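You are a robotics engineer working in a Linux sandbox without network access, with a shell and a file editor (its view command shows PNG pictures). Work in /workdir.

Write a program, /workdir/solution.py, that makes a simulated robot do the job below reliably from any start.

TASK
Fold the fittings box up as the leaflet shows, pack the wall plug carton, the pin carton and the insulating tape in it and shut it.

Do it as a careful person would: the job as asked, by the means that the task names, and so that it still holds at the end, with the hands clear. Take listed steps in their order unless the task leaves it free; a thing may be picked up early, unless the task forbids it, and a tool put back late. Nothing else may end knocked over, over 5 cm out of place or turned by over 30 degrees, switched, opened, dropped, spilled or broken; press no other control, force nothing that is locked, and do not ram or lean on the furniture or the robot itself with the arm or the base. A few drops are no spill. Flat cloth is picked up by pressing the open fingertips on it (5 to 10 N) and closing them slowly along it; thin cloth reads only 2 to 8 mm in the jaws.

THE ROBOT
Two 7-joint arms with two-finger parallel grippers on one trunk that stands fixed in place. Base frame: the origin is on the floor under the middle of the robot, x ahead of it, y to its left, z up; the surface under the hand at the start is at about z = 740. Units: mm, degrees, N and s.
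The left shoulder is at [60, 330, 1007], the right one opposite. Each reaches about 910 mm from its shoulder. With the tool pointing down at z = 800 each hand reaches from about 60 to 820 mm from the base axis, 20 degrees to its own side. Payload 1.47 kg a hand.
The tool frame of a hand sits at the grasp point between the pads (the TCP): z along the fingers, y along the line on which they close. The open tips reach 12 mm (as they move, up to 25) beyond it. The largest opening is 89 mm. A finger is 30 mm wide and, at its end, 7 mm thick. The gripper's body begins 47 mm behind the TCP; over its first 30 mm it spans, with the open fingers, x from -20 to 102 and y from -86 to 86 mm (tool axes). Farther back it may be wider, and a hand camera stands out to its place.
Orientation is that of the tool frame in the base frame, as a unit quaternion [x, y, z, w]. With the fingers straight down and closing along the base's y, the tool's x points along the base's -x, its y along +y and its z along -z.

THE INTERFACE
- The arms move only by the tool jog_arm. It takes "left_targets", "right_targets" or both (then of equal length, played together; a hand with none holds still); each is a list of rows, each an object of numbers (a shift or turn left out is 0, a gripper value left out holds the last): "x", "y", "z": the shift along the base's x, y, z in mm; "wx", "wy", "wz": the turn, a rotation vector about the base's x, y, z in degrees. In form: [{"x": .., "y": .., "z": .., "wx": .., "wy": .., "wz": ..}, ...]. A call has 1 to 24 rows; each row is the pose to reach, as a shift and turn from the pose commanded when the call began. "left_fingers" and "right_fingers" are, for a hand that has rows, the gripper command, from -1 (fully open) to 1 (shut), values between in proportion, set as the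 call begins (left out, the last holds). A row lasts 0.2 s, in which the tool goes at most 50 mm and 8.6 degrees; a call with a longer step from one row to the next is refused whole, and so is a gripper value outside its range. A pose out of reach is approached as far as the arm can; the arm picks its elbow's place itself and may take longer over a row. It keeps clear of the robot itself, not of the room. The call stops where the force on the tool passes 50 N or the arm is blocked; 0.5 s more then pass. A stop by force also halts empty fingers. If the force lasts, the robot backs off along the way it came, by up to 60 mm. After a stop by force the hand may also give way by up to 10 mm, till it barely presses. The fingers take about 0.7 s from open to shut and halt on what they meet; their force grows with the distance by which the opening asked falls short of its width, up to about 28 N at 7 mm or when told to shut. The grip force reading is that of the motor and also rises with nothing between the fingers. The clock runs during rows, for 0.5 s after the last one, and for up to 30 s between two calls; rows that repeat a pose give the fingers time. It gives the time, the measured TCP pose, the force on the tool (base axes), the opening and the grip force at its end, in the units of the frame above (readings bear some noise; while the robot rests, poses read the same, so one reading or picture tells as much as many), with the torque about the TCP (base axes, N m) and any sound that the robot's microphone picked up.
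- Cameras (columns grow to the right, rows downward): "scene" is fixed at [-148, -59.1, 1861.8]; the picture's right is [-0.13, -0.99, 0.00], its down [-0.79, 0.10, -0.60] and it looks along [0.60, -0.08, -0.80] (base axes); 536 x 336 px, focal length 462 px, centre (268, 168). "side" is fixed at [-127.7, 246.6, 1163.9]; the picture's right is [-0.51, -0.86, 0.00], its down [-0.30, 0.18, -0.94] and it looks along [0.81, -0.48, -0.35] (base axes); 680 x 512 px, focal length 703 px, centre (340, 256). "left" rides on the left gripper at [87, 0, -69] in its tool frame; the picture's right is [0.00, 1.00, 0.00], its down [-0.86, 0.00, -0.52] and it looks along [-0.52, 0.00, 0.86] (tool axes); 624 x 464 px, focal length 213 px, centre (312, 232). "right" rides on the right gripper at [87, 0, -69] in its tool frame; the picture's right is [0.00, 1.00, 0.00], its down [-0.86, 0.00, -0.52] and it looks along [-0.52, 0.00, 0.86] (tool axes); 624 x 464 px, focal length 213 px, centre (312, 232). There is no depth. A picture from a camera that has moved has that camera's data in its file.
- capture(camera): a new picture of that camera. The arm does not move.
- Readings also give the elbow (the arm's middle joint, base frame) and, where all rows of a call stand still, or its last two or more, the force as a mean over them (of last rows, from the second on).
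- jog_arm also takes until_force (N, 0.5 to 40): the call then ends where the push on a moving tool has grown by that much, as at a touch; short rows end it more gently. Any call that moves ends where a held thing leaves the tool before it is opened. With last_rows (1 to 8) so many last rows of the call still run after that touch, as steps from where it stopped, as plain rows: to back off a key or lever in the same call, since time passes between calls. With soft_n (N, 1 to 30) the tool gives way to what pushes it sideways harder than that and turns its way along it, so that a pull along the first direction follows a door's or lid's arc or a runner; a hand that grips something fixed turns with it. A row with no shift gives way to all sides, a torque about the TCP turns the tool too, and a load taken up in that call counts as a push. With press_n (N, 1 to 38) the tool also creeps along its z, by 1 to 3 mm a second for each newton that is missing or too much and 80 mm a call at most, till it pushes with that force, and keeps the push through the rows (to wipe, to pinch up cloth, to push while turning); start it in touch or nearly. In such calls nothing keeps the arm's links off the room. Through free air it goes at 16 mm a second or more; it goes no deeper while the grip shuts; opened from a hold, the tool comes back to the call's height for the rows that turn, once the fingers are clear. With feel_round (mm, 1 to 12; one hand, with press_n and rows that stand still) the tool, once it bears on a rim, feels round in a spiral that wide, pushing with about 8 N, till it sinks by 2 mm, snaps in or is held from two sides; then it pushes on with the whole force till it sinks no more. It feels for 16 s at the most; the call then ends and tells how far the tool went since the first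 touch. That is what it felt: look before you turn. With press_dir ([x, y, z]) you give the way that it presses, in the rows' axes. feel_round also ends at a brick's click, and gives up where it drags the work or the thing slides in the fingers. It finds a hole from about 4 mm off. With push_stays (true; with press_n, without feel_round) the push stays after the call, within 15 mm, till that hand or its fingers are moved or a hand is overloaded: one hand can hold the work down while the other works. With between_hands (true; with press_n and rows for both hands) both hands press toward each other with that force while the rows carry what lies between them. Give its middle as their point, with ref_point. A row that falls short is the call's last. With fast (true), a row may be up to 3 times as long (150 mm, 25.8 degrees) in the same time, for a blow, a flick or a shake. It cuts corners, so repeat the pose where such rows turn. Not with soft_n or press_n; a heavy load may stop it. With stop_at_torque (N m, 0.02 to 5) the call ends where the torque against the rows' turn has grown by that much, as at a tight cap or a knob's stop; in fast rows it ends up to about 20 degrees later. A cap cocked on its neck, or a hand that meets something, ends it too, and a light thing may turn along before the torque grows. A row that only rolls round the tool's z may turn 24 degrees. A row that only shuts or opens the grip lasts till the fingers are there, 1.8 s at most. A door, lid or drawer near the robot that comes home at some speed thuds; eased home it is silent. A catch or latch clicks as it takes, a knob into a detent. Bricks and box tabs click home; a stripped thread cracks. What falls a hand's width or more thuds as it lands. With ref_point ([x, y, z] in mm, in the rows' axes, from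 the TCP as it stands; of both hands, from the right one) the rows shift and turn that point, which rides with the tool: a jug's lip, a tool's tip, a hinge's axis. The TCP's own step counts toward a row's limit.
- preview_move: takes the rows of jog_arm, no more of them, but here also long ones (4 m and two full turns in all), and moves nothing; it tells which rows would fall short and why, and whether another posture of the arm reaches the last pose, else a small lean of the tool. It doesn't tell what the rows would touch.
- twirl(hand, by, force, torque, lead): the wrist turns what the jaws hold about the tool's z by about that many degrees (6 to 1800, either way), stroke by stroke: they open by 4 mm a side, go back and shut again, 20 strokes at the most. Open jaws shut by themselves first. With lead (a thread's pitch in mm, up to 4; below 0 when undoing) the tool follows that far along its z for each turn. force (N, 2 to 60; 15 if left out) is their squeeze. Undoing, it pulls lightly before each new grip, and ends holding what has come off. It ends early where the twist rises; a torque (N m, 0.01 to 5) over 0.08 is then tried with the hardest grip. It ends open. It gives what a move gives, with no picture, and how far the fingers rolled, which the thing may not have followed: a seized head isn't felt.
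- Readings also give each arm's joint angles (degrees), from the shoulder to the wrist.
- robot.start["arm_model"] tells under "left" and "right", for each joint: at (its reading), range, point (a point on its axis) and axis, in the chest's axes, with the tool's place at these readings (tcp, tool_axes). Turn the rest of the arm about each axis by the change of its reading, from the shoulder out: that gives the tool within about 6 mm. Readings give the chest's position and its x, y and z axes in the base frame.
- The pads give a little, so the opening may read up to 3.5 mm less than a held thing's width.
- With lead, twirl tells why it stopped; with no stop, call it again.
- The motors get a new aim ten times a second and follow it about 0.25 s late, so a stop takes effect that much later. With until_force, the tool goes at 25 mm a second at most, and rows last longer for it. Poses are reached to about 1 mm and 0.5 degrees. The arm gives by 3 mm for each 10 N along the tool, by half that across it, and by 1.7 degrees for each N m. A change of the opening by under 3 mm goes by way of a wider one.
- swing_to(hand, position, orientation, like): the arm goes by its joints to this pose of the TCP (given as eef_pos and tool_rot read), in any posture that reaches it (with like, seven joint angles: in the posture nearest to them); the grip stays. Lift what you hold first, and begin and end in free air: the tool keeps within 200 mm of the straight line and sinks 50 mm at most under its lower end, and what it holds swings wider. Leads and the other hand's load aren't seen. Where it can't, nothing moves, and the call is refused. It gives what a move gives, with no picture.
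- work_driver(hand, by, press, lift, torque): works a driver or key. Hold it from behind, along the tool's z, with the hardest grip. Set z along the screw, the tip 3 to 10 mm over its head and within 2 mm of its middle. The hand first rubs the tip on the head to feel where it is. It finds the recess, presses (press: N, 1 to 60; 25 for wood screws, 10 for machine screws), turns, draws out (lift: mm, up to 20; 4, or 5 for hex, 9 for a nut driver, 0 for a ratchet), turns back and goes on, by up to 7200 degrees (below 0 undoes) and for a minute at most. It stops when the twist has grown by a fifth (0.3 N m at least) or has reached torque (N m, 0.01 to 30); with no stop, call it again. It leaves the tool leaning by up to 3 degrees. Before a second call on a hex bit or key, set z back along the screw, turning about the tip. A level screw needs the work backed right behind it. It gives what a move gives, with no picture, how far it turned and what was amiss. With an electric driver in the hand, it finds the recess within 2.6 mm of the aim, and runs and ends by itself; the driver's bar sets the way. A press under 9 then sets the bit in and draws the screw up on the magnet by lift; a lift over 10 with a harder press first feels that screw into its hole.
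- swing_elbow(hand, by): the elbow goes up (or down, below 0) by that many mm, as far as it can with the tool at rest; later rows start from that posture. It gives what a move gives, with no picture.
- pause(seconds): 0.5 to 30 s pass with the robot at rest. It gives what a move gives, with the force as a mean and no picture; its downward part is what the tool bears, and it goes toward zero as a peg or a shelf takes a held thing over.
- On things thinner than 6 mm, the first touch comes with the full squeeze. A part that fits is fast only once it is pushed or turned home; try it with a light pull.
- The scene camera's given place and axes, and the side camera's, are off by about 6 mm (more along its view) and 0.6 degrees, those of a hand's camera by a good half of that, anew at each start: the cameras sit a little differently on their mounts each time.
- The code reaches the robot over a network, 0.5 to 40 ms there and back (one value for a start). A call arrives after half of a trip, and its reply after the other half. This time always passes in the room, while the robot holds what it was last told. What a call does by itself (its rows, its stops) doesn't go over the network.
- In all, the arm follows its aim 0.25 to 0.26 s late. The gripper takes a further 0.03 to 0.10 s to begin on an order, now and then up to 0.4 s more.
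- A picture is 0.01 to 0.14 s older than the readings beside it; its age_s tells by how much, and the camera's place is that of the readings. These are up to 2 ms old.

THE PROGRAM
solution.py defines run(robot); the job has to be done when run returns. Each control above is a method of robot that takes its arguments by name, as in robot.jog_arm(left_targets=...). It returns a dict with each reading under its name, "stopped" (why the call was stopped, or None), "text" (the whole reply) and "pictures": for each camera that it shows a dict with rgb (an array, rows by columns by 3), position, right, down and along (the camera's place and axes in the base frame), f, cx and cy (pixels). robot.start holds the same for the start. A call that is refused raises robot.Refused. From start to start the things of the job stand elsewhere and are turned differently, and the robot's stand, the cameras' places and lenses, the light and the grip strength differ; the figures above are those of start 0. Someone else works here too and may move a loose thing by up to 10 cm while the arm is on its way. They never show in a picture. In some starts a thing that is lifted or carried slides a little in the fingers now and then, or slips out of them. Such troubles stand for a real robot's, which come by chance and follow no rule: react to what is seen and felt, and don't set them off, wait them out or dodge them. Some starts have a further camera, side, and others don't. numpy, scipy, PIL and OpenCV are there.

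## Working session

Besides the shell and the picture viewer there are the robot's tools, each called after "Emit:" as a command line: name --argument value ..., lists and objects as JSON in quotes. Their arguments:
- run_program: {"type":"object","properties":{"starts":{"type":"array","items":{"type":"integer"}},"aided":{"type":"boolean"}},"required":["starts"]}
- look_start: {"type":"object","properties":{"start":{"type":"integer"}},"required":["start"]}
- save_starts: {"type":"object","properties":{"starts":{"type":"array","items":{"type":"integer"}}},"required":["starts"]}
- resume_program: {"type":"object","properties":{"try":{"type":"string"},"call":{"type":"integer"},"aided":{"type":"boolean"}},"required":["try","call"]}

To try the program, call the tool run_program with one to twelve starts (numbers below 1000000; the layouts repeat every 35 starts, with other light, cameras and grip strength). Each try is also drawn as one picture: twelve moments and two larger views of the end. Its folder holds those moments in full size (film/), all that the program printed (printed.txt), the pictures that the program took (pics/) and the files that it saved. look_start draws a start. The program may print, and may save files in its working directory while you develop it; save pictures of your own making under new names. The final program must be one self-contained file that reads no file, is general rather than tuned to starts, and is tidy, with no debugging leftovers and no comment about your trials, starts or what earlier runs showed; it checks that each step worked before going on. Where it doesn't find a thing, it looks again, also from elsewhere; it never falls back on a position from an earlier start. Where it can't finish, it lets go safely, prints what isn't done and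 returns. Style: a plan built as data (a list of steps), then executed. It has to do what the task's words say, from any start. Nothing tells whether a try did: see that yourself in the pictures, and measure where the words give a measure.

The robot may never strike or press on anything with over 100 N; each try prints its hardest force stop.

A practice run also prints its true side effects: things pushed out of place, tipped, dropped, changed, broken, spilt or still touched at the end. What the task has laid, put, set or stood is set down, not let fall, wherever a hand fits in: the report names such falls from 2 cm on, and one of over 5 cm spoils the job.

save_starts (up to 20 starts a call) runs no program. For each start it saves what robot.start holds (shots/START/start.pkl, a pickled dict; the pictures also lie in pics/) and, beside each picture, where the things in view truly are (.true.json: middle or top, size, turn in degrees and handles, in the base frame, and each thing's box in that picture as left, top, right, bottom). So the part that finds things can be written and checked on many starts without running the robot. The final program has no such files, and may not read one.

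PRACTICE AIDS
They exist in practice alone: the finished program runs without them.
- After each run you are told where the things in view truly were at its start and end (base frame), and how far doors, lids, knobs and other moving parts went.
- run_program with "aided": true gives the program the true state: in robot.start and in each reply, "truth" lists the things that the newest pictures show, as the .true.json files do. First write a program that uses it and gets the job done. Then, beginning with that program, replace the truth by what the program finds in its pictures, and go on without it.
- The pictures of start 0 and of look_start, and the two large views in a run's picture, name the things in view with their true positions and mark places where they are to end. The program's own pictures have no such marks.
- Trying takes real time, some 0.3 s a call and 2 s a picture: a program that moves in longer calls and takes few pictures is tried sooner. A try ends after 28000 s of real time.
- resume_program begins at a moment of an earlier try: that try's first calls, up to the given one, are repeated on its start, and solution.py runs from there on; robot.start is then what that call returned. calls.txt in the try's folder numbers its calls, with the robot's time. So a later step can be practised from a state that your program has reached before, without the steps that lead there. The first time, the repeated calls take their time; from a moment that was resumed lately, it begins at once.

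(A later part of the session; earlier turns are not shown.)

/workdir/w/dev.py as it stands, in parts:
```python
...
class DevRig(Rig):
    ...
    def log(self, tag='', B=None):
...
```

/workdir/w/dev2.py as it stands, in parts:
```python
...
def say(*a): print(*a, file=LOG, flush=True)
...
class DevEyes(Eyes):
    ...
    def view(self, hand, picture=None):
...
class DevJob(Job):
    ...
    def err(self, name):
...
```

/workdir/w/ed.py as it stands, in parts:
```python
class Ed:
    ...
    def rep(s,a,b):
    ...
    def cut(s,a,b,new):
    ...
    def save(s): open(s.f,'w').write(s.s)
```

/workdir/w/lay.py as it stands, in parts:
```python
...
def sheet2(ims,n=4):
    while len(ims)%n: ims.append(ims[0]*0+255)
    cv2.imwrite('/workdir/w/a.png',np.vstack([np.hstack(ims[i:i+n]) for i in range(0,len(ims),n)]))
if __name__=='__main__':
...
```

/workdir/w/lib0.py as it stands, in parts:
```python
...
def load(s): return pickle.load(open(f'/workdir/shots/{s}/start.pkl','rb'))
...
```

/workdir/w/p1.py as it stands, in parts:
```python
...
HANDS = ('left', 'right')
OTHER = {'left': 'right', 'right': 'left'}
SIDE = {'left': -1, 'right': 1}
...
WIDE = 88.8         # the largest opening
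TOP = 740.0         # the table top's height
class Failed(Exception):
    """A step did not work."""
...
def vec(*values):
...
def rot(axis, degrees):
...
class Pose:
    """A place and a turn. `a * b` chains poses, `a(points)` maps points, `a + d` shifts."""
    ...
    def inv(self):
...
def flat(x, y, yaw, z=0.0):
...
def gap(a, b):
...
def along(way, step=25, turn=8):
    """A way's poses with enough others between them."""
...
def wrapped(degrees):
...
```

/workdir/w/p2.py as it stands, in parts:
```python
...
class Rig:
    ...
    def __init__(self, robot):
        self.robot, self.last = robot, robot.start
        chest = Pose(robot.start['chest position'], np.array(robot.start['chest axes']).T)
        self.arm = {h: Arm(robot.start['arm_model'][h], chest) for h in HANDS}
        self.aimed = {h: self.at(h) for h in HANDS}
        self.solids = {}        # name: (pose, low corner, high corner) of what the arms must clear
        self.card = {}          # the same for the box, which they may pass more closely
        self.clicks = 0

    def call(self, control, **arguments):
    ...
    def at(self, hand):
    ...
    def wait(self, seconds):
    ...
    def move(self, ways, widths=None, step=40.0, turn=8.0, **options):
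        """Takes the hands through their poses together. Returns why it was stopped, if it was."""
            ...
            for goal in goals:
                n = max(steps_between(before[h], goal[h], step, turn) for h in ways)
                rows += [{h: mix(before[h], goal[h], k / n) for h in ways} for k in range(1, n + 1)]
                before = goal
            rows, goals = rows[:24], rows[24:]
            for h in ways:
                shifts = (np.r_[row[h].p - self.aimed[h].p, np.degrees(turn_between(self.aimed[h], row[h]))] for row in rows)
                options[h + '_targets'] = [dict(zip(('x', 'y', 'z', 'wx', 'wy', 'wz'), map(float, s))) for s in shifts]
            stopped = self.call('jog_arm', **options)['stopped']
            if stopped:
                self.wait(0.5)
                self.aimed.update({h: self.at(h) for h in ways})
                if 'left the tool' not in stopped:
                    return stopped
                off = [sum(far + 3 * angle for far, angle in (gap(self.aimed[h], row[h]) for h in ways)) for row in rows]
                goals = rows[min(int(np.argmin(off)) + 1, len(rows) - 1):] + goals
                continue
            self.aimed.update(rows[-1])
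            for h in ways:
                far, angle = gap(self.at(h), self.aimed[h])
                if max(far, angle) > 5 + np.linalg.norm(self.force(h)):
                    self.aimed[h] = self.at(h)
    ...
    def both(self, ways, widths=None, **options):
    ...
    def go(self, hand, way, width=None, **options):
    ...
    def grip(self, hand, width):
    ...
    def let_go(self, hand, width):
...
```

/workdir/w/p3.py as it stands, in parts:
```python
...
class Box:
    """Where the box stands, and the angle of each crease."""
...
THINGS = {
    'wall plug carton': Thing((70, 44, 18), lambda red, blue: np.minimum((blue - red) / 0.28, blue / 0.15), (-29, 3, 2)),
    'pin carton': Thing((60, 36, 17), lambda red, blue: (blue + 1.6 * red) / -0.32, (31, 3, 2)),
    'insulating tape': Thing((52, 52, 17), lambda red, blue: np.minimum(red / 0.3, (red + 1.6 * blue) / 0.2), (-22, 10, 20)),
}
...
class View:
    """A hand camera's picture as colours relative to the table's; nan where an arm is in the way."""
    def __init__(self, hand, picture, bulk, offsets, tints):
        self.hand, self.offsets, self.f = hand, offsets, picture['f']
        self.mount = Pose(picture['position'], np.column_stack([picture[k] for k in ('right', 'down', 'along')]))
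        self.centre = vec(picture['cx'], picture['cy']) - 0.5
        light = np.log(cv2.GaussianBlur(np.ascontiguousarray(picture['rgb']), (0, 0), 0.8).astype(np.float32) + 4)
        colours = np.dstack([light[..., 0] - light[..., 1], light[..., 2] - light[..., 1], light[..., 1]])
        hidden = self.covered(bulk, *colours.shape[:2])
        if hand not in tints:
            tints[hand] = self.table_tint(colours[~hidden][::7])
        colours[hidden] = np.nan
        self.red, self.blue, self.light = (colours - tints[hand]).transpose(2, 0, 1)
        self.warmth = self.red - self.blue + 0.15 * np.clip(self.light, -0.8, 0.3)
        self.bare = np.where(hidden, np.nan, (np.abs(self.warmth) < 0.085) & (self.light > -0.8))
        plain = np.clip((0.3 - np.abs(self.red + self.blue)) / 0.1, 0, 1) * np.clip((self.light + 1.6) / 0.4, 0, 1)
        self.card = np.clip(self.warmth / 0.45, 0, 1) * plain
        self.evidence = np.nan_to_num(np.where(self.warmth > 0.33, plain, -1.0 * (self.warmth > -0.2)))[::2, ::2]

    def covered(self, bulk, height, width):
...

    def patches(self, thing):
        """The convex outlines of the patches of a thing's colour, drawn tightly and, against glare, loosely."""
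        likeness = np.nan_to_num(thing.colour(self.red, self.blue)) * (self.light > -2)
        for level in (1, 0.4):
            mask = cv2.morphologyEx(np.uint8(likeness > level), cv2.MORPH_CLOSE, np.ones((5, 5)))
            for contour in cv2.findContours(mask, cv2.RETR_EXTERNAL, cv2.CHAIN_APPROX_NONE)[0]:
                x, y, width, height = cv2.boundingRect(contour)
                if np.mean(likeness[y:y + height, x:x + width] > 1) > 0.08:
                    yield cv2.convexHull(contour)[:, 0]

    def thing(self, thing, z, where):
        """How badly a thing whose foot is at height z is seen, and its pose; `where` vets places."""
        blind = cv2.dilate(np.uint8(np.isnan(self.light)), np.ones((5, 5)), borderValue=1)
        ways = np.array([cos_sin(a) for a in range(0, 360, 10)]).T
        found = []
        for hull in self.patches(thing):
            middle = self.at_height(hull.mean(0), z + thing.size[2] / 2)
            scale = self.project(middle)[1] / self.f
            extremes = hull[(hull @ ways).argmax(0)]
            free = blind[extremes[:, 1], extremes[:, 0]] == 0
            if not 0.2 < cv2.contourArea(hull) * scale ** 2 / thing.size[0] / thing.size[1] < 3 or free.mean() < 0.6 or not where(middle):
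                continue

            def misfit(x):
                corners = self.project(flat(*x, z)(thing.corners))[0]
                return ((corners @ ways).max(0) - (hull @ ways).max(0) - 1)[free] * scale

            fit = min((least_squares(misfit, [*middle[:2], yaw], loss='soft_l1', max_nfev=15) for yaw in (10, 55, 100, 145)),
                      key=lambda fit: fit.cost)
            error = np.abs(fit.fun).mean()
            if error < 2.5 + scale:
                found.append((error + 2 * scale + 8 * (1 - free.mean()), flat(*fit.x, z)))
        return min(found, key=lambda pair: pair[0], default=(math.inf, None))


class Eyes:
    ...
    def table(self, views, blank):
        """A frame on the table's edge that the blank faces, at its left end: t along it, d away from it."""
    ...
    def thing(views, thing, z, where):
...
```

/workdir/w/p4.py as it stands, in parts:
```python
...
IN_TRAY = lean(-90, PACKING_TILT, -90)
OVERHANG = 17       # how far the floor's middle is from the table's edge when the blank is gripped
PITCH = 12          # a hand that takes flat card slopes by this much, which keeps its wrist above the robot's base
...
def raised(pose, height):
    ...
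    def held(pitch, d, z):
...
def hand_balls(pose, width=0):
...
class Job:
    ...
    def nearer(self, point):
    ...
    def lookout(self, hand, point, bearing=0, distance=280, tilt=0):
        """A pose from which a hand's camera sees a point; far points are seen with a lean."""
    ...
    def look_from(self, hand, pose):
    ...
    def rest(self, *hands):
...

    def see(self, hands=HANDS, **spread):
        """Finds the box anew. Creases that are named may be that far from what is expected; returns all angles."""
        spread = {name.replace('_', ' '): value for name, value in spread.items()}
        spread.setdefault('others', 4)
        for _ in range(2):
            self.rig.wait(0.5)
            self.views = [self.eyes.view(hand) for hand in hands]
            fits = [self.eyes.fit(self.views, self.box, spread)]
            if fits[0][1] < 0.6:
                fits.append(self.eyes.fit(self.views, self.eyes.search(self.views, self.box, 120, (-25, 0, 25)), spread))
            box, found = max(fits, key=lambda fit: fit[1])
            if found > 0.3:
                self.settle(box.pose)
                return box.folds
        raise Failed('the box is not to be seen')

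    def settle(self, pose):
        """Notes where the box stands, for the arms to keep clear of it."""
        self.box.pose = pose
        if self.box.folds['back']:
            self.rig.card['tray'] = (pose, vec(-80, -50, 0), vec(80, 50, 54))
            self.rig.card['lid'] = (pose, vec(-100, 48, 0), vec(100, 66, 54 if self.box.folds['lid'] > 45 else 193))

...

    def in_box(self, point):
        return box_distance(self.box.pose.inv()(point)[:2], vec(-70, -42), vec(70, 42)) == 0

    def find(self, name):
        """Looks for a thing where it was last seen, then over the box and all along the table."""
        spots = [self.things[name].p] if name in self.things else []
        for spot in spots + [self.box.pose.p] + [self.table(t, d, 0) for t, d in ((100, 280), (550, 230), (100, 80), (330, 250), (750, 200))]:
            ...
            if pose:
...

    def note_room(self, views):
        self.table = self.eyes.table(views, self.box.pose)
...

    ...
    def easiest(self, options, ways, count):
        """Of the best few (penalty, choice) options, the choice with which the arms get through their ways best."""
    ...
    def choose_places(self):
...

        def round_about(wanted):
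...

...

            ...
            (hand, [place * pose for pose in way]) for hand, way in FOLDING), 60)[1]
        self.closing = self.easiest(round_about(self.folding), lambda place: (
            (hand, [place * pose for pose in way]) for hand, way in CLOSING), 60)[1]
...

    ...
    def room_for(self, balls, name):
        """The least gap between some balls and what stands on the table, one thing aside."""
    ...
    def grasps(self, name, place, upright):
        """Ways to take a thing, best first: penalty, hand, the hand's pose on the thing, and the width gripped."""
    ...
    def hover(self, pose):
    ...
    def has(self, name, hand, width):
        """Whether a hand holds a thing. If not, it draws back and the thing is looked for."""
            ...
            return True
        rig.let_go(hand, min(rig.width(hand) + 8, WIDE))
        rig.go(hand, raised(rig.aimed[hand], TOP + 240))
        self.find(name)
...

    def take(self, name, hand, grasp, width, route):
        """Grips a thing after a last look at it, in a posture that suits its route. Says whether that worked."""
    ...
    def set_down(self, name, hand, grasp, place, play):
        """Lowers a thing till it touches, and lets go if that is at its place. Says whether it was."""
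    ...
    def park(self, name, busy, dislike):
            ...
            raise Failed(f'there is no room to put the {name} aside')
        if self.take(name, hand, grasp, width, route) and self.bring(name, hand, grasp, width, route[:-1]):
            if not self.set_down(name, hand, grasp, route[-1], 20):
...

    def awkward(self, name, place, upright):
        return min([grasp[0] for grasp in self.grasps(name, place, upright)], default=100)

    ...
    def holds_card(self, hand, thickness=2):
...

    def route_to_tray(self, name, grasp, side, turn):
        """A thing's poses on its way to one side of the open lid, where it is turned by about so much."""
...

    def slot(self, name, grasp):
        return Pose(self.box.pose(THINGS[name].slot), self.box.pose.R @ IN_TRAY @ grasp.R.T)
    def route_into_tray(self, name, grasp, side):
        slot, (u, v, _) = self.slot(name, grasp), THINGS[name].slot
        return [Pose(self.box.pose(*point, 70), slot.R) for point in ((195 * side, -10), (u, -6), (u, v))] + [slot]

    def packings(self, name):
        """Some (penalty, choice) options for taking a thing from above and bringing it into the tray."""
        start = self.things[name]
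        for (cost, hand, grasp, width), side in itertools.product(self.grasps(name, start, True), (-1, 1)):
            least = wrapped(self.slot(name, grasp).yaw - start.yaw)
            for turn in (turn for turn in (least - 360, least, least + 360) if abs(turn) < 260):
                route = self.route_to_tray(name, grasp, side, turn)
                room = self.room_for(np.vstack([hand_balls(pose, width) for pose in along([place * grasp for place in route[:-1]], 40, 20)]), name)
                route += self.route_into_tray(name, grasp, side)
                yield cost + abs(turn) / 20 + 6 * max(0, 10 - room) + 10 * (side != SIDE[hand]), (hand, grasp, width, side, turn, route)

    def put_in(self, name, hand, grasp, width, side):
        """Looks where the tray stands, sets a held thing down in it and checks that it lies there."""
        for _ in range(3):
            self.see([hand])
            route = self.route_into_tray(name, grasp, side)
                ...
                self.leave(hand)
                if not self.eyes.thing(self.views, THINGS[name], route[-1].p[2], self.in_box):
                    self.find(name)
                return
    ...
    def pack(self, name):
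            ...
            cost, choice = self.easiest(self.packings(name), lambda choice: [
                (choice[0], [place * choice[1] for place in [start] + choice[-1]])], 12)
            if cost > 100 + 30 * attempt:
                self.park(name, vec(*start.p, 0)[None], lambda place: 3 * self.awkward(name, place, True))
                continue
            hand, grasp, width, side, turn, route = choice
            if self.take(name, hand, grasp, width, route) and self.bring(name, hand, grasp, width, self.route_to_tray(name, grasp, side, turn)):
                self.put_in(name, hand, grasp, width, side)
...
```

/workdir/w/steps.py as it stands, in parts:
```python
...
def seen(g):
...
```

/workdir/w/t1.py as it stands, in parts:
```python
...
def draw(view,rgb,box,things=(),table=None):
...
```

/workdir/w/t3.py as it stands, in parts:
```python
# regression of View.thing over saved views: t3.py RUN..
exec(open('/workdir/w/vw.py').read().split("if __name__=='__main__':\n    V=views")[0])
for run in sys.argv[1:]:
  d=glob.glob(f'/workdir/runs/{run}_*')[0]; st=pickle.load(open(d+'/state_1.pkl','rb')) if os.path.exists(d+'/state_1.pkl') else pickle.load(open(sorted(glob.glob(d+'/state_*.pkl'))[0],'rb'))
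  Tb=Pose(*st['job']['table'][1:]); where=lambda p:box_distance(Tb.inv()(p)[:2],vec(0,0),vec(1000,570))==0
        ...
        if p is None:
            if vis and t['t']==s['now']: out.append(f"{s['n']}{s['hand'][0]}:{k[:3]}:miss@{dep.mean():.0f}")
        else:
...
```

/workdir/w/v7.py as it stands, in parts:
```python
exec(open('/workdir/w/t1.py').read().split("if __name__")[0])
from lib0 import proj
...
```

```bash
cd /workdir/w; cat > vw.py <<'E'
# offline access to the views of a dev run:  vw.py RUNDIR [n,n]
import sys,glob,pickle,os
exec(open('/workdir/w/t1.py').read().split("if __name__")[0])
def views(run):
    d=(glob.glob(f'/workdir/runs/{run}')+glob.glob(f'/workdir/runs/{run}_*'))[0]; fs=sorted(glob.glob(d+'/view_*.pkl')); out=[]
    import json
    pics=[(f,json.load(open(f))) for f in sorted(glob.glob(d+'/pics/*t.json'))]
    for f in fs:
        s=pickle.load(open(f,'rb')); s['n']=int(f.split('view_')[1][:3])
        m=[p for p,j in pics if p.endswith(s['hand']+'.json') and np.linalg.norm(np.array(j['position'])-s['pic']['position'])<.3]
        k=sum(1 for o in out if o['hand']==s['hand'] and np.linalg.norm(o['pic']['position']-s['pic']['position'])<.3)
        if m: s['file']=m[min(k,len(m)-1)][:-4]+'png'; out.append(s)
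    return out
def mkview(s):
    s['rgb']=cv2.imread(s['file'])[...,::-1].copy(); return View(s['hand'],dict(s['pic'],rgb=s['rgb']),s['bulk'],s['offsets'],s['tints'])
def mkbox(s): return s['box'] and Box(Pose(*s['box'][:2]),s['box'][2])
def sheet(ims,w=520):
    ims=[cv2.resize(i,(w,w*464//624),interpolation=cv2.INTER_AREA) for i in ims]; n=2 if len(ims) in(2,4) else min(3,len(ims))
    while len(ims)%n: ims.append(ims[0]*0)
    cv2.imwrite('/workdir/w/a.png',np.vstack([np.hstack(ims[i:i+n]) for i in range(0,len(ims),n)])[...,::-1])
if __name__=='__main__':
    V=views(sys.argv[1])
    if len(sys.argv)<3: print(*[f"{s['n']}{s['hand'][0]}" for s in V]); sys.exit()
    ims=[]
    for s in V:
        if str(s['n']) in sys.argv[2].split(','):
            v=mkview(s); th=[(t,v.thing(t,TOP,lambda p:True)[1]) for t in THINGS.values()]
            im=draw(v,s['rgb'],mkbox(s),th); cv2.putText(im,f"{s['n']}{s['hand'][0]}",(5,20),0,.7,(255,255,0),2); ims.append(im)
    sheet(ims)
E
OMP_NUM_THREADS=1 python3 vw.py 049_start17 208,221,232,240; cat t3.py; grep -n "^22[45]" ../runs/049_start17/calls.txt | cut -c1-300
```

```text
# regression of View.thing over saved views: t3.py RUN..
exec(open('/workdir/w/vw.py').read().split("if __name__=='__main__':\n    V=views")[0])
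for run in sys.argv[1:]:
  d=glob.glob(f'/workdir/runs/{run}_*')[0]; st=pickle.load(open(d+'/state_1.pkl','rb')) if os.path.exists(d+'/state_1.pkl') else pickle.load(open(sorted(glob.glob(d+'/state_*.pkl'))[0],'rb'))
  Tb=Pose(*st['job']['table'][1:]); where=lambda p:box_distance(Tb.inv()(p)[:2],vec(0,0),vec(1000,570))==0
  out=[]; n=0; E=[]
  for s in views(run):
    v=mkview(s)
    for k,th in THINGS.items():
        t=s['T'].get(k)
        if not t: continue
        z=t['centre'][2]-th.size[2]/2; z=TOP if z<TOP+1 else z
        if z>TOP+25: continue
        P=flat(*t['centre'][:2],t['yaw'],z); px,dep=v.project(P(th.corners)); vis=np.isfinite(sample(v.light,px[None])).all() and dep.mean()<520
        e,p=v.thing(th,z,where)
        if p is None:
            if vis and t['t']==s['now']: out.append(f"{s['n']}{s['hand'][0]}:{k[:3]}:miss@{dep.mean():.0f}")
        else:
            n+=1; f=np.linalg.norm((p.p-P.p)[:2]); a=0 if th.round else abs(wrapped(2*(p.yaw-P.yaw))/2); E.append((f,a))
            if f>3+dep.mean()/100 or a>6: out.append(f"{s['n']}{s['hand'][0]}:{k[:3]}:{f:.0f}/{a:.0f}(e{e:.0f})")
  print(run,n,np.median(E,0),*out)
224:224 375.4 s jog_arm
225:225 378.8 s jog_arm
```

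View /workdir/w/a.png

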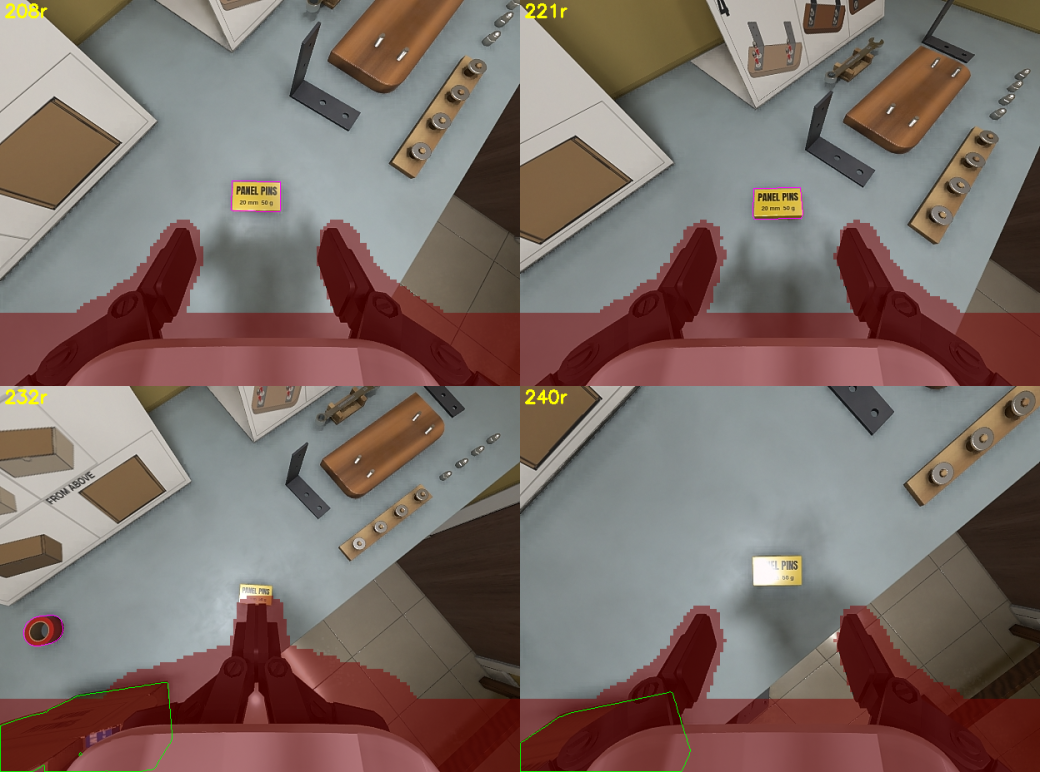

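```bash
cd /workdir/w; cat m4.py mall.sh ed.py
```

```text
# kinematic mock of the whole job with perfect sight: m4.py N.. [-v] [-n new places] [-q skip folding]
exec(open("/workdir/w/lay.py").read().split("if __na"+"me__")[0])
F=frames()
class MockJob(Job):
    def survey(s):
        T=Pose(*F[s.n][:2]); s.M.T=T; t=truth(s.n); b=t['fittings box']; s.box=Box(flat(*b['centre'][:2],b['yaw'],TOP)); s.eyes.table=lambda *a:T; s.eyes.stand=lambda *a:F[s.n][2]; s.note_room(None); s.M.L=F[s.n][2]
        for k in THINGS: s.things[k]=flat(*t[k]['centre'][:2],t[k]['yaw'],TOP)
        s.rest('left')
        for hand in ('right','left'):
            for how in ((-65,310),(65,240)): s.rig.enter(hand,[s.lookout(hand,s.box.pose(0,40,0),*how)])
            s.rest(hand)
        s.eyes.view=lambda *a:type('V',(),{'support':lambda *a:len(a) and a[2][2][0][:,2].max()})(); s.eyes.folded=lambda *a:True
        s.eyes.thing=lambda v,th,z,w:s.things[[k for k in THINGS if THINGS[k] is th][0]]
    def choose_places(s):
        f=f'/workdir/w/cache/{s.n}.pkl'
        if '-n' in sys.argv or not os.path.exists(f): super().choose_places(); pickle.dump([(p.p,p.R) for p in (s.folding,s.closing,s.edge)]+[s.costs],open(f,'wb'))
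        *P,s.costs=pickle.load(open(f,'rb')); s.folding,s.closing,s.edge=[Pose(*p) for p in P]
    def easiest(s,*a):
        r=super().easiest(*a)
        if s.step=='choose_places': s.costs=getattr(s,'costs',[])+[round(r[0])]
        return r
    def see(s,hands=HANDS,**k):
        if s.step=='slide_to_edge':
            s.k=getattr(s,'k',0)+1
            if s.k>1: s.box.pose=s.edge*flat(0,18,0)
        s.settle(s.box.pose); return s.box.folds
    def holds_card(s,*a): return True
    def take(s,name,hand,grasp,width,route):
        s.a=s.things[name]; s.rig.hold=width; return super().take(name,hand,grasp,width,route)
    def set_down(s,name,hand,grasp,place,play):
        r=super().set_down(name,hand,grasp,place,play); width=s.rig.hold; s.rig.hold=None
        tilt=math.degrees(math.acos(-grasp.R[2,2])); s.moves.append((name,s.things[name]))
        if play>10 or VERB: OUT.append(f"[{name[:3]} {hand[0]}{round(tilt)} w{width} "+'>'.join('%d,%d'%tuple(s.table.inv()(p.p)[:2].round()) for p in (s.a,s.things[name]))+']')
        return r
class MockRig(Rig):
    hold=None
    def width(s,h): return max(s.hold or 0,super().width(h))
    def call(s,c,**a): s.clicks+=1; return super().call(c,**a)
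    def ranked_postures(s,h,way,pa):
        q,c=super().ranked_postures(h,way,pa)
        if c[0]>75: OUT.append(f'P{h[0]}{round(c[0])}'+(str(np.round(np.degrees(q[0])).astype(int)) if VERB else ''))
        return q,c
def report(s,i):
    lim={'arms':10,'leaf':12,'wall':20,'tab':5,'base':8,'reach':8,'dq':-45,'swingz':20}
    bad=' '.join(f'{k}={round(v)}' for k,v in s.worst.items() if v<lim.get(k,lim.get(k[1:],5))); s.reset()
    if bad or OUT or VERB: LINE.append(f'<{i}> '+' '.join(OUT+[bad])+(' '+' '.join(str(np.round(np.degrees(s.q[h])).astype(int)) for h in HANDS)+'\n' if VERB else ''))
    OUT.clear()
VERB='-v' in sys.argv; Rig0=Rig; Rig=MockRig; OUT=[]; os.makedirs('/workdir/w/cache',exist_ok=True)
if __name__=='__main__':
  for n in [int(a) for a in sys.argv[1:] if a[0]!='-']:
    M=Mock(n); j=MockJob(M); j.n=n; j.M=M; j.moves=[]; t0=time.time(); LINE=[]
    for i,(title,f,*a) in enumerate(PLAN):
        j.step=f.__name__
        try: getattr(j,f.__name__)(*a)
        except Failed as e: OUT.append(f'FAILED {e}'); report(M,i); break
        if j.step=='choose_places': LINE.append(f'#{n} W {j.folding.p[0]:.0f},{j.folding.p[1]:.0f},{j.folding.yaw:.0f} C {j.closing.p[0]:.0f},{j.closing.p[1]:.0f},{j.closing.yaw:.0f} e{j.table.inv()(j.edge.p)[0]:.0f} {j.costs}')
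        report(M,i)
    print(*LINE,f'sim {M.t:.0f} cpu {time.time()-t0:.0f}',flush=True)
#!/bin/bash
# mall.sh "flags" N..   (two processes)
cd /workdir/w; export OMP_NUM_THREADS=1 OPENBLAS_NUM_THREADS=1; f=$1; shift
printf '%s\n' "$@" | xargs -P2 -I{} python3 m4.py {} $f 2>&1
class Ed:
    def __init__(s,f): s.f='/workdir/w/'+f; s.s=open(s.f).read()
    def rep(s,a,b):
        assert a in s.s, a
        s.s=s.s.replace(a,b); return s
    def cut(s,a,b,new):
        i=s.s.index(a); j=s.s.index(b,i); s.s=s.s[:i]+new+s.s[j:]; return s
    def save(s): open(s.f,'w').write(s.s)
```

```bash
cd /workdir/w; cat > /tmp/e.py <<'E'
import sys; sys.path.insert(0,'/workdir/w')
from ed import Ed
e=Ed('p3.py')
e.rep("""        hidden = self.covered(""","""        self.glare = light.max(2) > math.log(244)
        hidden = self.covered(""")
e.cut("    def patches(self, thing):","    def thing(self, thing, z, where):",'''    def patches(self, thing):
        """The convex outlines of the patches of a thing's colour: drawn tightly, loosely, and with glare counted in."""
        likeness = np.nan_to_num(thing.colour(self.red, self.blue)) * (self.light > -2)
        for mask, share in ((likeness > 1, 0.08), (likeness > 0.4, 0.08), ((likeness > 0.4) | self.glare, 0.02)):
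            mask = cv2.morphologyEx(np.uint8(mask), cv2.MORPH_CLOSE, np.ones((5, 5)))
            for contour in cv2.findContours(mask, cv2.RETR_EXTERNAL, cv2.CHAIN_APPROX_NONE)[0]:
                x, y, width, height = cv2.boundingRect(contour)
                if np.mean(likeness[y:y + height, x:x + width] > 1) > share:
                    yield cv2.convexHull(contour)[:, 0]

''')
e.save()
E
python3 /tmp/e.py; sed -i "s#d=glob.glob(f'/workdir/runs/{run}_\*')\[0\]; st#d=(glob.glob(f'/workdir/runs/{run}')+glob.glob(f'/workdir/runs/{run}_*'))[0]; st#" t3.py; export OMP_NUM_THREADS=1; (python3 t3.py 049_start17 049_start0 046_start3 & python3 t3.py 049_start8 049_start26 046_start5; wait) | cut -c1-900
```

```text
049_start17 61 [1.7 0.2] 0l:wal:7/1(e3) 0l:ins:7/0(e4) 11l:wal:7/2(e4) 11l:pin:10/2(e5) 11l:ins:7/0(e7) 14l:wal:6/0(e3) 14l:pin:8/2(e3) 14l:ins:6/0(e3) 38l:pin:514/49(e5) 116r:ins:miss@485 126r:ins:miss@491 181l:pin:miss@414 182r:ins:miss@359 187l:pin:527/49(e5) 202l:pin:14/85(e9) 245r:wal:miss@382 255r:wal:miss@381 265r:wal:miss@382 275r:wal:miss@380 285r:wal:miss@381 295r:wal:miss@380
049_start0 57 [1.3 0.4] 0r:wal:7/1(e7) 0r:ins:6/0(e5) 7r:pin:8/1(e4) 11l:ins:7/0(e5) 14l:pin:14/4(e4) 108r:pin:miss@211 119r:pin:miss@211 133r:pin:miss@408 133r:ins:miss@468 143r:pin:miss@413 143r:ins:miss@473 148r:pin:miss@441 148r:ins:miss@502 199r:pin:miss@350 199r:ins:miss@368 211l:pin:6/21(e8) 225r:wal:miss@164 232r:ins:miss@297 252l:wal:miss@159 252l:pin:18/86(e6) 260l:wal:miss@263 267l:wal:miss@308 268r:wal:miss@427 277r:wal:miss@426 286l:wal:miss@396 287r:wal:miss@341 295l:wal:miss@395 296r:pin:miss@218 318r:wal:miss@321 318r:pin:miss@290 318r:ins:miss@304
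046_start3 61 [1.6 0.1] 0l:pin:9/1(e5) 4r:wal:14/2(e5) 4r:ins:9/0(e7) 14l:pin:7/2(e4) 14l:ins:7/0(e2) 165l:pin:miss@371 245l:wal:miss@272 252l:wal:miss@321 253r:wal:miss@420 262r:wal:miss@419 271l:wal:miss@409 272r:wal:miss@335 280l:wal:miss@408 281r:pin:miss@212 304r:wal:miss@315 304r:pin:miss@285 304r:ins:miss@298 312r:wal:miss@315 312r:pin:miss@284 312r:ins:miss@297 320r:wal:miss@315 320r:pin:miss@285 320r:ins:miss@298
049_start8 57 [1.5 0.3] 0l:pin:7/1(e5) 0r:pin:9/3(e6) 14l:wal:5/0(e5) 108r:wal:miss@260 119r:wal:miss@260 133r:wal:miss@478 143r:wal:miss@481 148r:wal:miss@512 198l:pin:miss@446 199r:wal:miss@369 264l:wal:miss@168 264l:pin:16/84(e6) 272l:wal:miss@270 280r:wal:miss@427 288l:wal:miss@225 289r:wal:miss@427 298l:pin:4/16(e6) 299r:wal:miss@343 307l:wal:miss@405 307l:pin:5/16(e6) 308r:pin:miss@216 330r:wal:miss@323 330r:pin:miss@291 330r:ins:miss@301
049_start26 69 [1.9 0.3] 14l:wal:6/0(e5) 103l:ins:miss@416 104r:wal:miss@217 114l:ins:miss@418 115r:wal:miss@217 129r:wal:miss@426 139r:wal:miss@430 144r:wal:miss@459 170l:ins:miss@451 194l:pin:miss@432 194l:ins:miss@353 195r:wal:miss@353 195r:ins:miss@347 225l:ins:miss@274 233l:ins:miss@354 266r:ins:miss@352 271r:pin:miss@242 278r:pin:45/13(e4) 286r:wal:miss@266 293l:wal:miss@317 294r:wal:miss@432 302l:wal:miss@222 303r:wal:miss@432 312l:wal:miss@404 312l:pin:5/6(e6) 313r:wal:miss@347 321l:wal:miss@404 322r:pin:miss@220 344r:wal:miss@328 344r:pin:miss@297 344r:ins:miss@308
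046_start5 66 [1.4 0.1] 7r:ins:6/0(e6) 11l:wal:7/0(e4) 11l:ins:7/0(e4) 14l:wal:11/0(e3) 14l:pin:11/0(e4) 14l:ins:6/0(e3) 141r:ins:miss@483 151r:ins:miss@489 156r:ins:miss@519 182l:pin:6/20(e7) 206l:pin:miss@443 207r:ins:miss@358 250r:wal:miss@393 250r:pin:miss@356 286l:wal:miss@272 294r:wal:miss@427 294r:ins:miss@408 302l:wal:miss@227 303r:wal:miss@425 312l:wal:miss@408 313r:wal:miss@341 321l:wal:miss@409 322r:pin:miss@217 345r:wal:miss@321 345r:pin:miss@289 345r:ins:miss@302 353r:wal:miss@321 353r:pin:miss@290 353r:ins:miss@302 361r:wal:miss@320 361r:pin:miss@290 361r:ins:miss@302
```

```bash
cd /workdir/w; OMP_NUM_THREADS=1 python3 vw.py 049_start17 38,187,240,232
```

```text
(no output)
```

View /workdir/w/a.png

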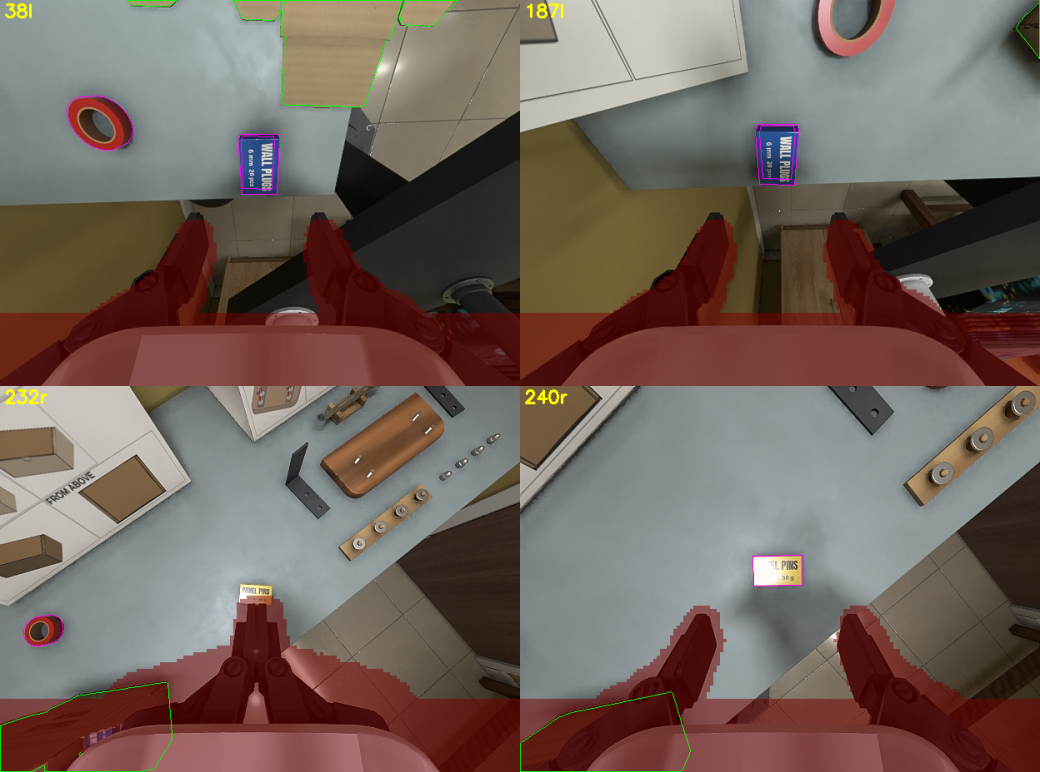

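```bash
cd /workdir/w; cat > /tmp/e.py <<'E'
import sys; sys.path.insert(0,'/workdir/w')
from ed import Ed
e=Ed('p3.py')
e.rep("""        for mask, share in ((likeness > 1, 0.08), (likeness > 0.4, 0.08), ((likeness > 0.4) | self.glare, 0.02)):
""","""        foreign = np.any([other.colour(self.red, self.blue) > 1 for other in THINGS.values() if other is not thing], 0)
        for mask, share in ((likeness > 1, 0.08), (likeness > 0.4, 0.08), ((likeness > 0.4) | self.glare, 0.02)):
""")
e.rep("""                if np.mean(likeness[y:y + height, x:x + width] > 1) > share:
""","""                frame = np.s_[y:y + height, x:x + width]
                if np.mean(likeness[frame] > 1) > share + 0.3 * np.mean(foreign[frame]):
""")
e.save()
E
python3 /tmp/e.py; export OMP_NUM_THREADS=1; (python3 t3.py 049_start17 049_start0 046_start3 & python3 t3.py 049_start8 049_start26 046_start5; wait) | sed 's/ [0-9]*[lr]:[a-z]*:miss@[0-9]*//g' | cut -c1-900
```

```text
049_start17 59 [1.7 0.2] 0l:wal:7/1(e3) 0l:ins:7/0(e4) 11l:wal:7/2(e4) 11l:pin:10/2(e5) 11l:ins:7/0(e7) 14l:wal:6/0(e3) 14l:pin:8/2(e3) 14l:ins:6/0(e3) 202l:pin:14/85(e9)
049_start0 57 [1.3 0.4] 0r:wal:7/1(e7) 0r:ins:6/0(e5) 7r:pin:8/1(e4) 11l:ins:7/0(e5) 14l:pin:14/4(e4) 211l:pin:6/21(e8) 252l:pin:18/86(e6)
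046_start3 61 [1.6 0.1] 0l:pin:9/1(e5) 4r:wal:14/2(e5) 4r:ins:9/0(e7) 14l:pin:7/2(e4) 14l:ins:7/0(e2)
049_start8 57 [1.5 0.3] 0l:pin:7/1(e5) 0r:pin:9/3(e6) 14l:wal:5/0(e5) 264l:pin:16/84(e6) 298l:pin:4/16(e6) 307l:pin:5/16(e6)
049_start26 68 [1.9 0.3] 14l:wal:6/0(e5) 312l:pin:5/6(e6)
046_start5 66 [1.4 0.1] 7r:ins:6/0(e6) 11l:wal:7/0(e4) 11l:ins:7/0(e4) 14l:wal:11/0(e3) 14l:pin:11/0(e4) 14l:ins:6/0(e3) 182l:pin:6/20(e7)
```

```bash
cd /workdir/w; cat > /tmp/e.py <<'E'
import sys; sys.path.insert(0,'/workdir/w')
from ed import Ed
e=Ed('p2.py')
e.rep("""            stopped = self.call('jog_arm', **options)['stopped']
""","""            held = {h: self.width(h) for h in ways if not widths}
            stopped = self.call('jog_arm', **options)['stopped']
""")
e.rep("""                if 'left the tool' not in stopped:
""","""                if 'left the tool' not in stopped or any(self.width(h) < width - 15 for h, width in held.items()):
""")
e.save()
e=Ed('p4.py')
e.rep("""        for _ in range(2):
            self.rig.wait(0.5)
            self.views = [self.eyes.view(hand) for hand in hands]
""","""        for rise in (0, 40, 90):
            self.views = self.views_from(hands, rise)
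""")
e.rep("""    def see(self, hands=HANDS, **spread):""","""    def views_from(self, hands, rise):
        \"\"\"What some hands see; those that hold no card go so much higher for it.\"\"\"
        places = {hand: self.rig.aimed[hand] for hand in hands if rise and not 1 < self.rig.width(hand) < 9}
        if places:
            self.rig.both({hand: pose + rise * Z for hand, pose in places.items()})
        self.rig.wait(0.5)
        views = [self.eyes.view(hand) for hand in hands]
        if places:
            self.rig.both(places)
        return views

    def see(self, hands=HANDS, **spread):""")
e.rep("vec(-100, 48, 0), vec(100, 66,","vec(-110, 48, 0), vec(110, 66,")
e.rep("""    def in_box(self, point):""","""    def overboard(self, points):
        \"\"\"A penalty for carrying a thing through points from which it could fall off the table.\"\"\"
        return np.maximum(0, 35 - self.table.inv()(points)[:, :2].min(1)).sum() / 2

    def in_box(self, point):""")
e.cut("    def find(self, name):","    def note_room",'''    def look_for(self, name):
        """Looks for a thing where it was last seen, then over the box and all along the table."""
        spots = [self.things[name].p] if name in self.things else []
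        for spot in spots + [self.box.pose.p] + [self.table(t, d, 0) for t, d in ((100, 280), (550, 230), (100, 80), (330, 250), (750, 200))]:
            hand = self.nearer(spot)
            self.rest(OTHER[hand])
            pose = self.eyes.thing([self.look_from(hand, self.lookout(hand, spot, distance=300))], THINGS[name], TOP, self.on_table)
            if pose:
                self.things[name] = pose
                break
        self.rest(hand)
        return pose

    def find(self, name):
        if not self.look_for(name):
            raise Failed(f'the {name} is not to be found')

''')
e.rep("self.closing = self.easiest(round_about(self.folding), lambda","self.closing = self.easiest([(cost + self.overboard(place(np.vstack([GATE, GATE * (-1, 1, 1)]))), place)\n                                     for cost, place in round_about(self.folding)], lambda")
e.rep("OVERHANG = 17 ","GATE = np.array([(215, 45, 36), (150, -5, 45)])     # things are carried round the open lid's side through these points\nOVERHANG = 17 ")
e.rep("""        rig.let_go(hand, min(rig.width(hand) + 8, WIDE))
""","""        self.things[name] = flat(*rig.at(hand).p[:2], 0, TOP)
        rig.let_go(hand, min(rig.width(hand) + 8, WIDE))
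""")
e.cut("        rig.wait(0.5)\n        seen = self.eyes.thing([self.eyes.view(hand)]","    def set_down",'''        seen = self.eyes.thing(self.views_from([hand], 0), thing, TOP, self.on_table) or known
        turn = 0 if thing.round else wrapped(2 * (seen.yaw - known.yaw)) / 2
        self.things[name] = seen = flat(*seen.p[:2], known.yaw + turn, TOP)
        if gap(seen, known)[0] > 25 or abs(turn) > 25:
            rig.go(hand, hover + 110 * Z)
            return False
        rig.go(hand, seen * grasp + 35 * Z)
        if not rig.move({hand: seen * grasp}, step=8, until_force=8):
            rig.grip(hand, 0)
        return self.has(name, hand, width)

    def bring(self, name, hand, grasp, width, route):
        """Carries a thing through some poses of its own. Says whether it is still held."""
        way = [place * grasp for place in route]
        stopped = self.rig.move({hand: [raised(self.rig.aimed[hand], way[0].p[2])] + way}, step=30)
        if not self.has(name, hand, width):
            return False
        if stopped:
            raise Failed(stopped)
        return True

''')
e.cut("        if self.take(name, hand, grasp, width, route) and self.bring(name, hand, grasp, width, route[:-1]):","    def awkward",'''        if not self.take(name, hand, grasp, width, route):
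            return
        home = self.things[name]
        for way in (route, route[-2::-1] + [home + 35 * Z, home]):
            if not self.bring(name, hand, grasp, width, way[:-1]):
                return
            if self.set_down(name, hand, grasp, way[-1], 20):
                break
        else:
            raise Failed(f'the {name} cannot be set down')
        self.rig.go(hand, self.hover(way[-1] * grasp) + 110 * Z)
        if way is not route:
            for other in list(self.things):
                self.find(other)

''')
e.cut("    def route_to_tray","    def slot(",'''    def route_to_tray(self, name, grasp, side, turn, spot):
        """A thing's poses on its way round one side of the open lid. At a spot it is turned by about so much."""
        box, start = self.box.pose, self.things[name]
        turn += wrapped(self.slot(name, grasp).yaw - start.yaw - turn)
        route = [start + 32 * Z] + [Pose(box(*spot, 32), rot(Z, turn * t) @ start.R) for t in (0, 0.33, 0.66, 1)]
        (wide, level, z), gate = GATE
        onward = [(side * max(side * spot[0], wide), spot[1], z), (side * wide, min(spot[1], level), z), gate * (side, 1, 1)]
        return route + [Pose(box(point), route[-1].R) for point in onward]

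''')
e.rep("((195 * side, -10), (u, -6), (u, v))","(GATE[1, :2] * (side, 1), (u, -6), (u, v))")
e.cut("    def packings","    def put_in",'''    def packings(self, name):
        """Some (penalty, choice) options for taking a thing from above and bringing it into the tray."""
        start = self.things[name]
        u, v = self.box.pose.inv()(start.p)[:2]
        for (cost, hand, grasp, width), side in itertools.product(self.grasps(name, start, True), (-1, 1)):
            least = wrapped(self.slot(name, grasp).yaw - start.yaw)
            turns = [turn for turn in (least - 360, least, least + 360) if abs(turn) < 260]
            for turn, spot in itertools.product(turns, ((u, v), (255 * side, v), (255 * side, 60))):
                route = self.route_to_tray(name, grasp, side, turn, spot)
                way = along(route, 40, 20)
                room = self.room_for(np.vstack([hand_balls(place * grasp, width) for place in way]), name)
                risk = len(way) / 2 + self.overboard([place.p for place in way]) + 6 * max(0, 10 - room)
                yield cost + risk + 10 * (side != SIDE[hand]), (hand, grasp, width, side, turn, spot, route + self.route_into_tray(name, grasp, side))

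''')
e.rep("""self.in_box):
                    self.find(name)""","""self.in_box):
                    self.look_for(name)""")
e.rep("hand, grasp, width, side, turn, route = choice","hand, grasp, width, side, turn, spot, route = choice")
e.rep("self.route_to_tray(name, grasp, side, turn)):","self.route_to_tray(name, grasp, side, turn, spot)):")
e.rep("""[start] + choice[-1]])], 12)
            if cost > 100 + 30 * attempt:""","""[start] + choice[-1]])], 30)
            if cost > 120 + 30 * attempt:""")
e.save()
e=Ed('dev2.py')
e.rep("""    def find(self, name):
        say('   find', name); super().find(name); say('   found', self.err(name))""","""    def look_for(self, name):
        r = super().look_for(name); say(f'   look_for [{self.rig.n}]', name, bool(r), self.err(name)); return r""")
e.save()
e=Ed('m4.py')
e.rep("    def holds_card(s,*a): return True\n","""    def holds_card(s,*a): return True
    def bring(s,name,hand,grasp,width,route):
        m=min(s.table.inv()(p.p)[:2].min() for p in route)
        if m<22: OUT.append(f'edge{m:.0f}')
        return super().bring(name,hand,grasp,width,route)
""")
e.save()
E
python3 /tmp/e.py; time ./mall.sh "-n" 0 17 8 26 2 21 3 20
```

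```text
#17 W 487,-65,-74 C 487,-35,-74 e300 [74, 32, 22] <4> [wal l0 w44 53,106>210,300] [ins l0 w52 107,273>75,345]  <9> Pl109  <10> Pr151  <11> Pr242 rJ7=2 <12> rJ7=3 <14> rJ7=1 <15> Pl88  <16> [pin r42 w60 560,210>465,75] edge13 edge13  sim 407 cpu 19
#0 W 457,-110,-74 C 442,-95,-74 e440 [62, 33, 25] <2> [pin r55 w60 606,245>285,270]  <4> [wal l0 w44 96,297>45,375] [ins l0 w52 149,203>45,45]  <9> Pl86  <11> Pr79 rJ7=1 <12> rJ7=2 <14> rJ7=0 sim 412 cpu 25
#8 W 472,-94,-74 C 472,-64,-74 e400 [48, 23, 24] <2> [pin r55 w36 553,317>600,285]  <4> [wal l0 w44 182,296>210,315] [ins l0 w52 56,270>45,360]  <9> Pl94  <11> Pr114 rJ7=2 <12> rJ7=3 <14> rJ7=1 <15> [wal l0 w44 210,315>165,300] Pl334 FAILED the left arm fell short by 6 mm and 8 degrees ldq=-48 lJ7=1 lMISS=-30 sim 267 cpu 19
#26 W 457,-110,-74 C 472,-125,-74 e380 [40, 59, 23] <2> [pin r55 w60 510,267>540,240]  <9> Pl86  <11> rJ7=1 <12> rJ7=2 <14> rJ7=3 <16> [pin r55 w60 540,240>435,90] rJ7=3 <17> rJ7=3 sim 396 cpu 16
#2 W 535,25,-91 C 535,25,-91 e280 [62, 12, 136] <4> [ins l25 w52 69,195>45,210]  <5> Pr125 lbase=-33 rbase=-4 <6> rbase=-9 <7> rbase=1 lbase=-33 <9> Pl81  <10> Pr117  <13> lJ7=5 <15> [wal l42 w70 133,312>120,135] FAILED the left arm fell short by 6 mm and 4 degrees ldq=-55 lMISS=-17 sim 220 cpu 17
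#21 W 535,25,-91 C 535,25,-91 e300 [65, 12, 140] <2> [ins l0 w52 126,159>120,165]  <4> FAILED there is no room to put the insulating tape aside  sim 49 cpu 15
#20 W 535,25,-91 C 535,-20,-91 e220 [66, 28, 143] <2> [ins l25 w52 52,183>45,180] [wal l42 w44 133,292>120,300]  <4> [ins l25 w52 45,180>45,240]  <5> Pr128 lbase=-8 rbase=-4 <6> rbase=-9 <7> rbase=1 lbase=-8 <9> Pl80  <10> Pr76 rdq=-47 <11> Pr118  <13> lJ7=5 <15> Pr83 [wal l25 w44 120,300>45,135] Pl84 FAILED the left arm fell short by 8 mm and 2 degrees lJ7=0 lMISS=-12 sim 275 cpu 22
#3 W 535,25,-91 C 535,25,-91 e360 [66, 12, 139] <3> lreach=0 <4> [ins l0 w52 167,145>105,150]  <5> Pr124 lbase=-33 rbase=-4 <6> rbase=-9 <7> rbase=1 lbase=-33 <9> Pl81  <10> Pr139  <11> Pr110  <13> lJ7=5 <15> [wal l25 w70 109,294>195,180] lJ7=5 <16> [pin r25 w36 631,238>630,180] lJ7=5 <21> Pr132  sim 400 cpu 25
real	1m22.055s
user	2m39.046s
sys	0m0.278s
```

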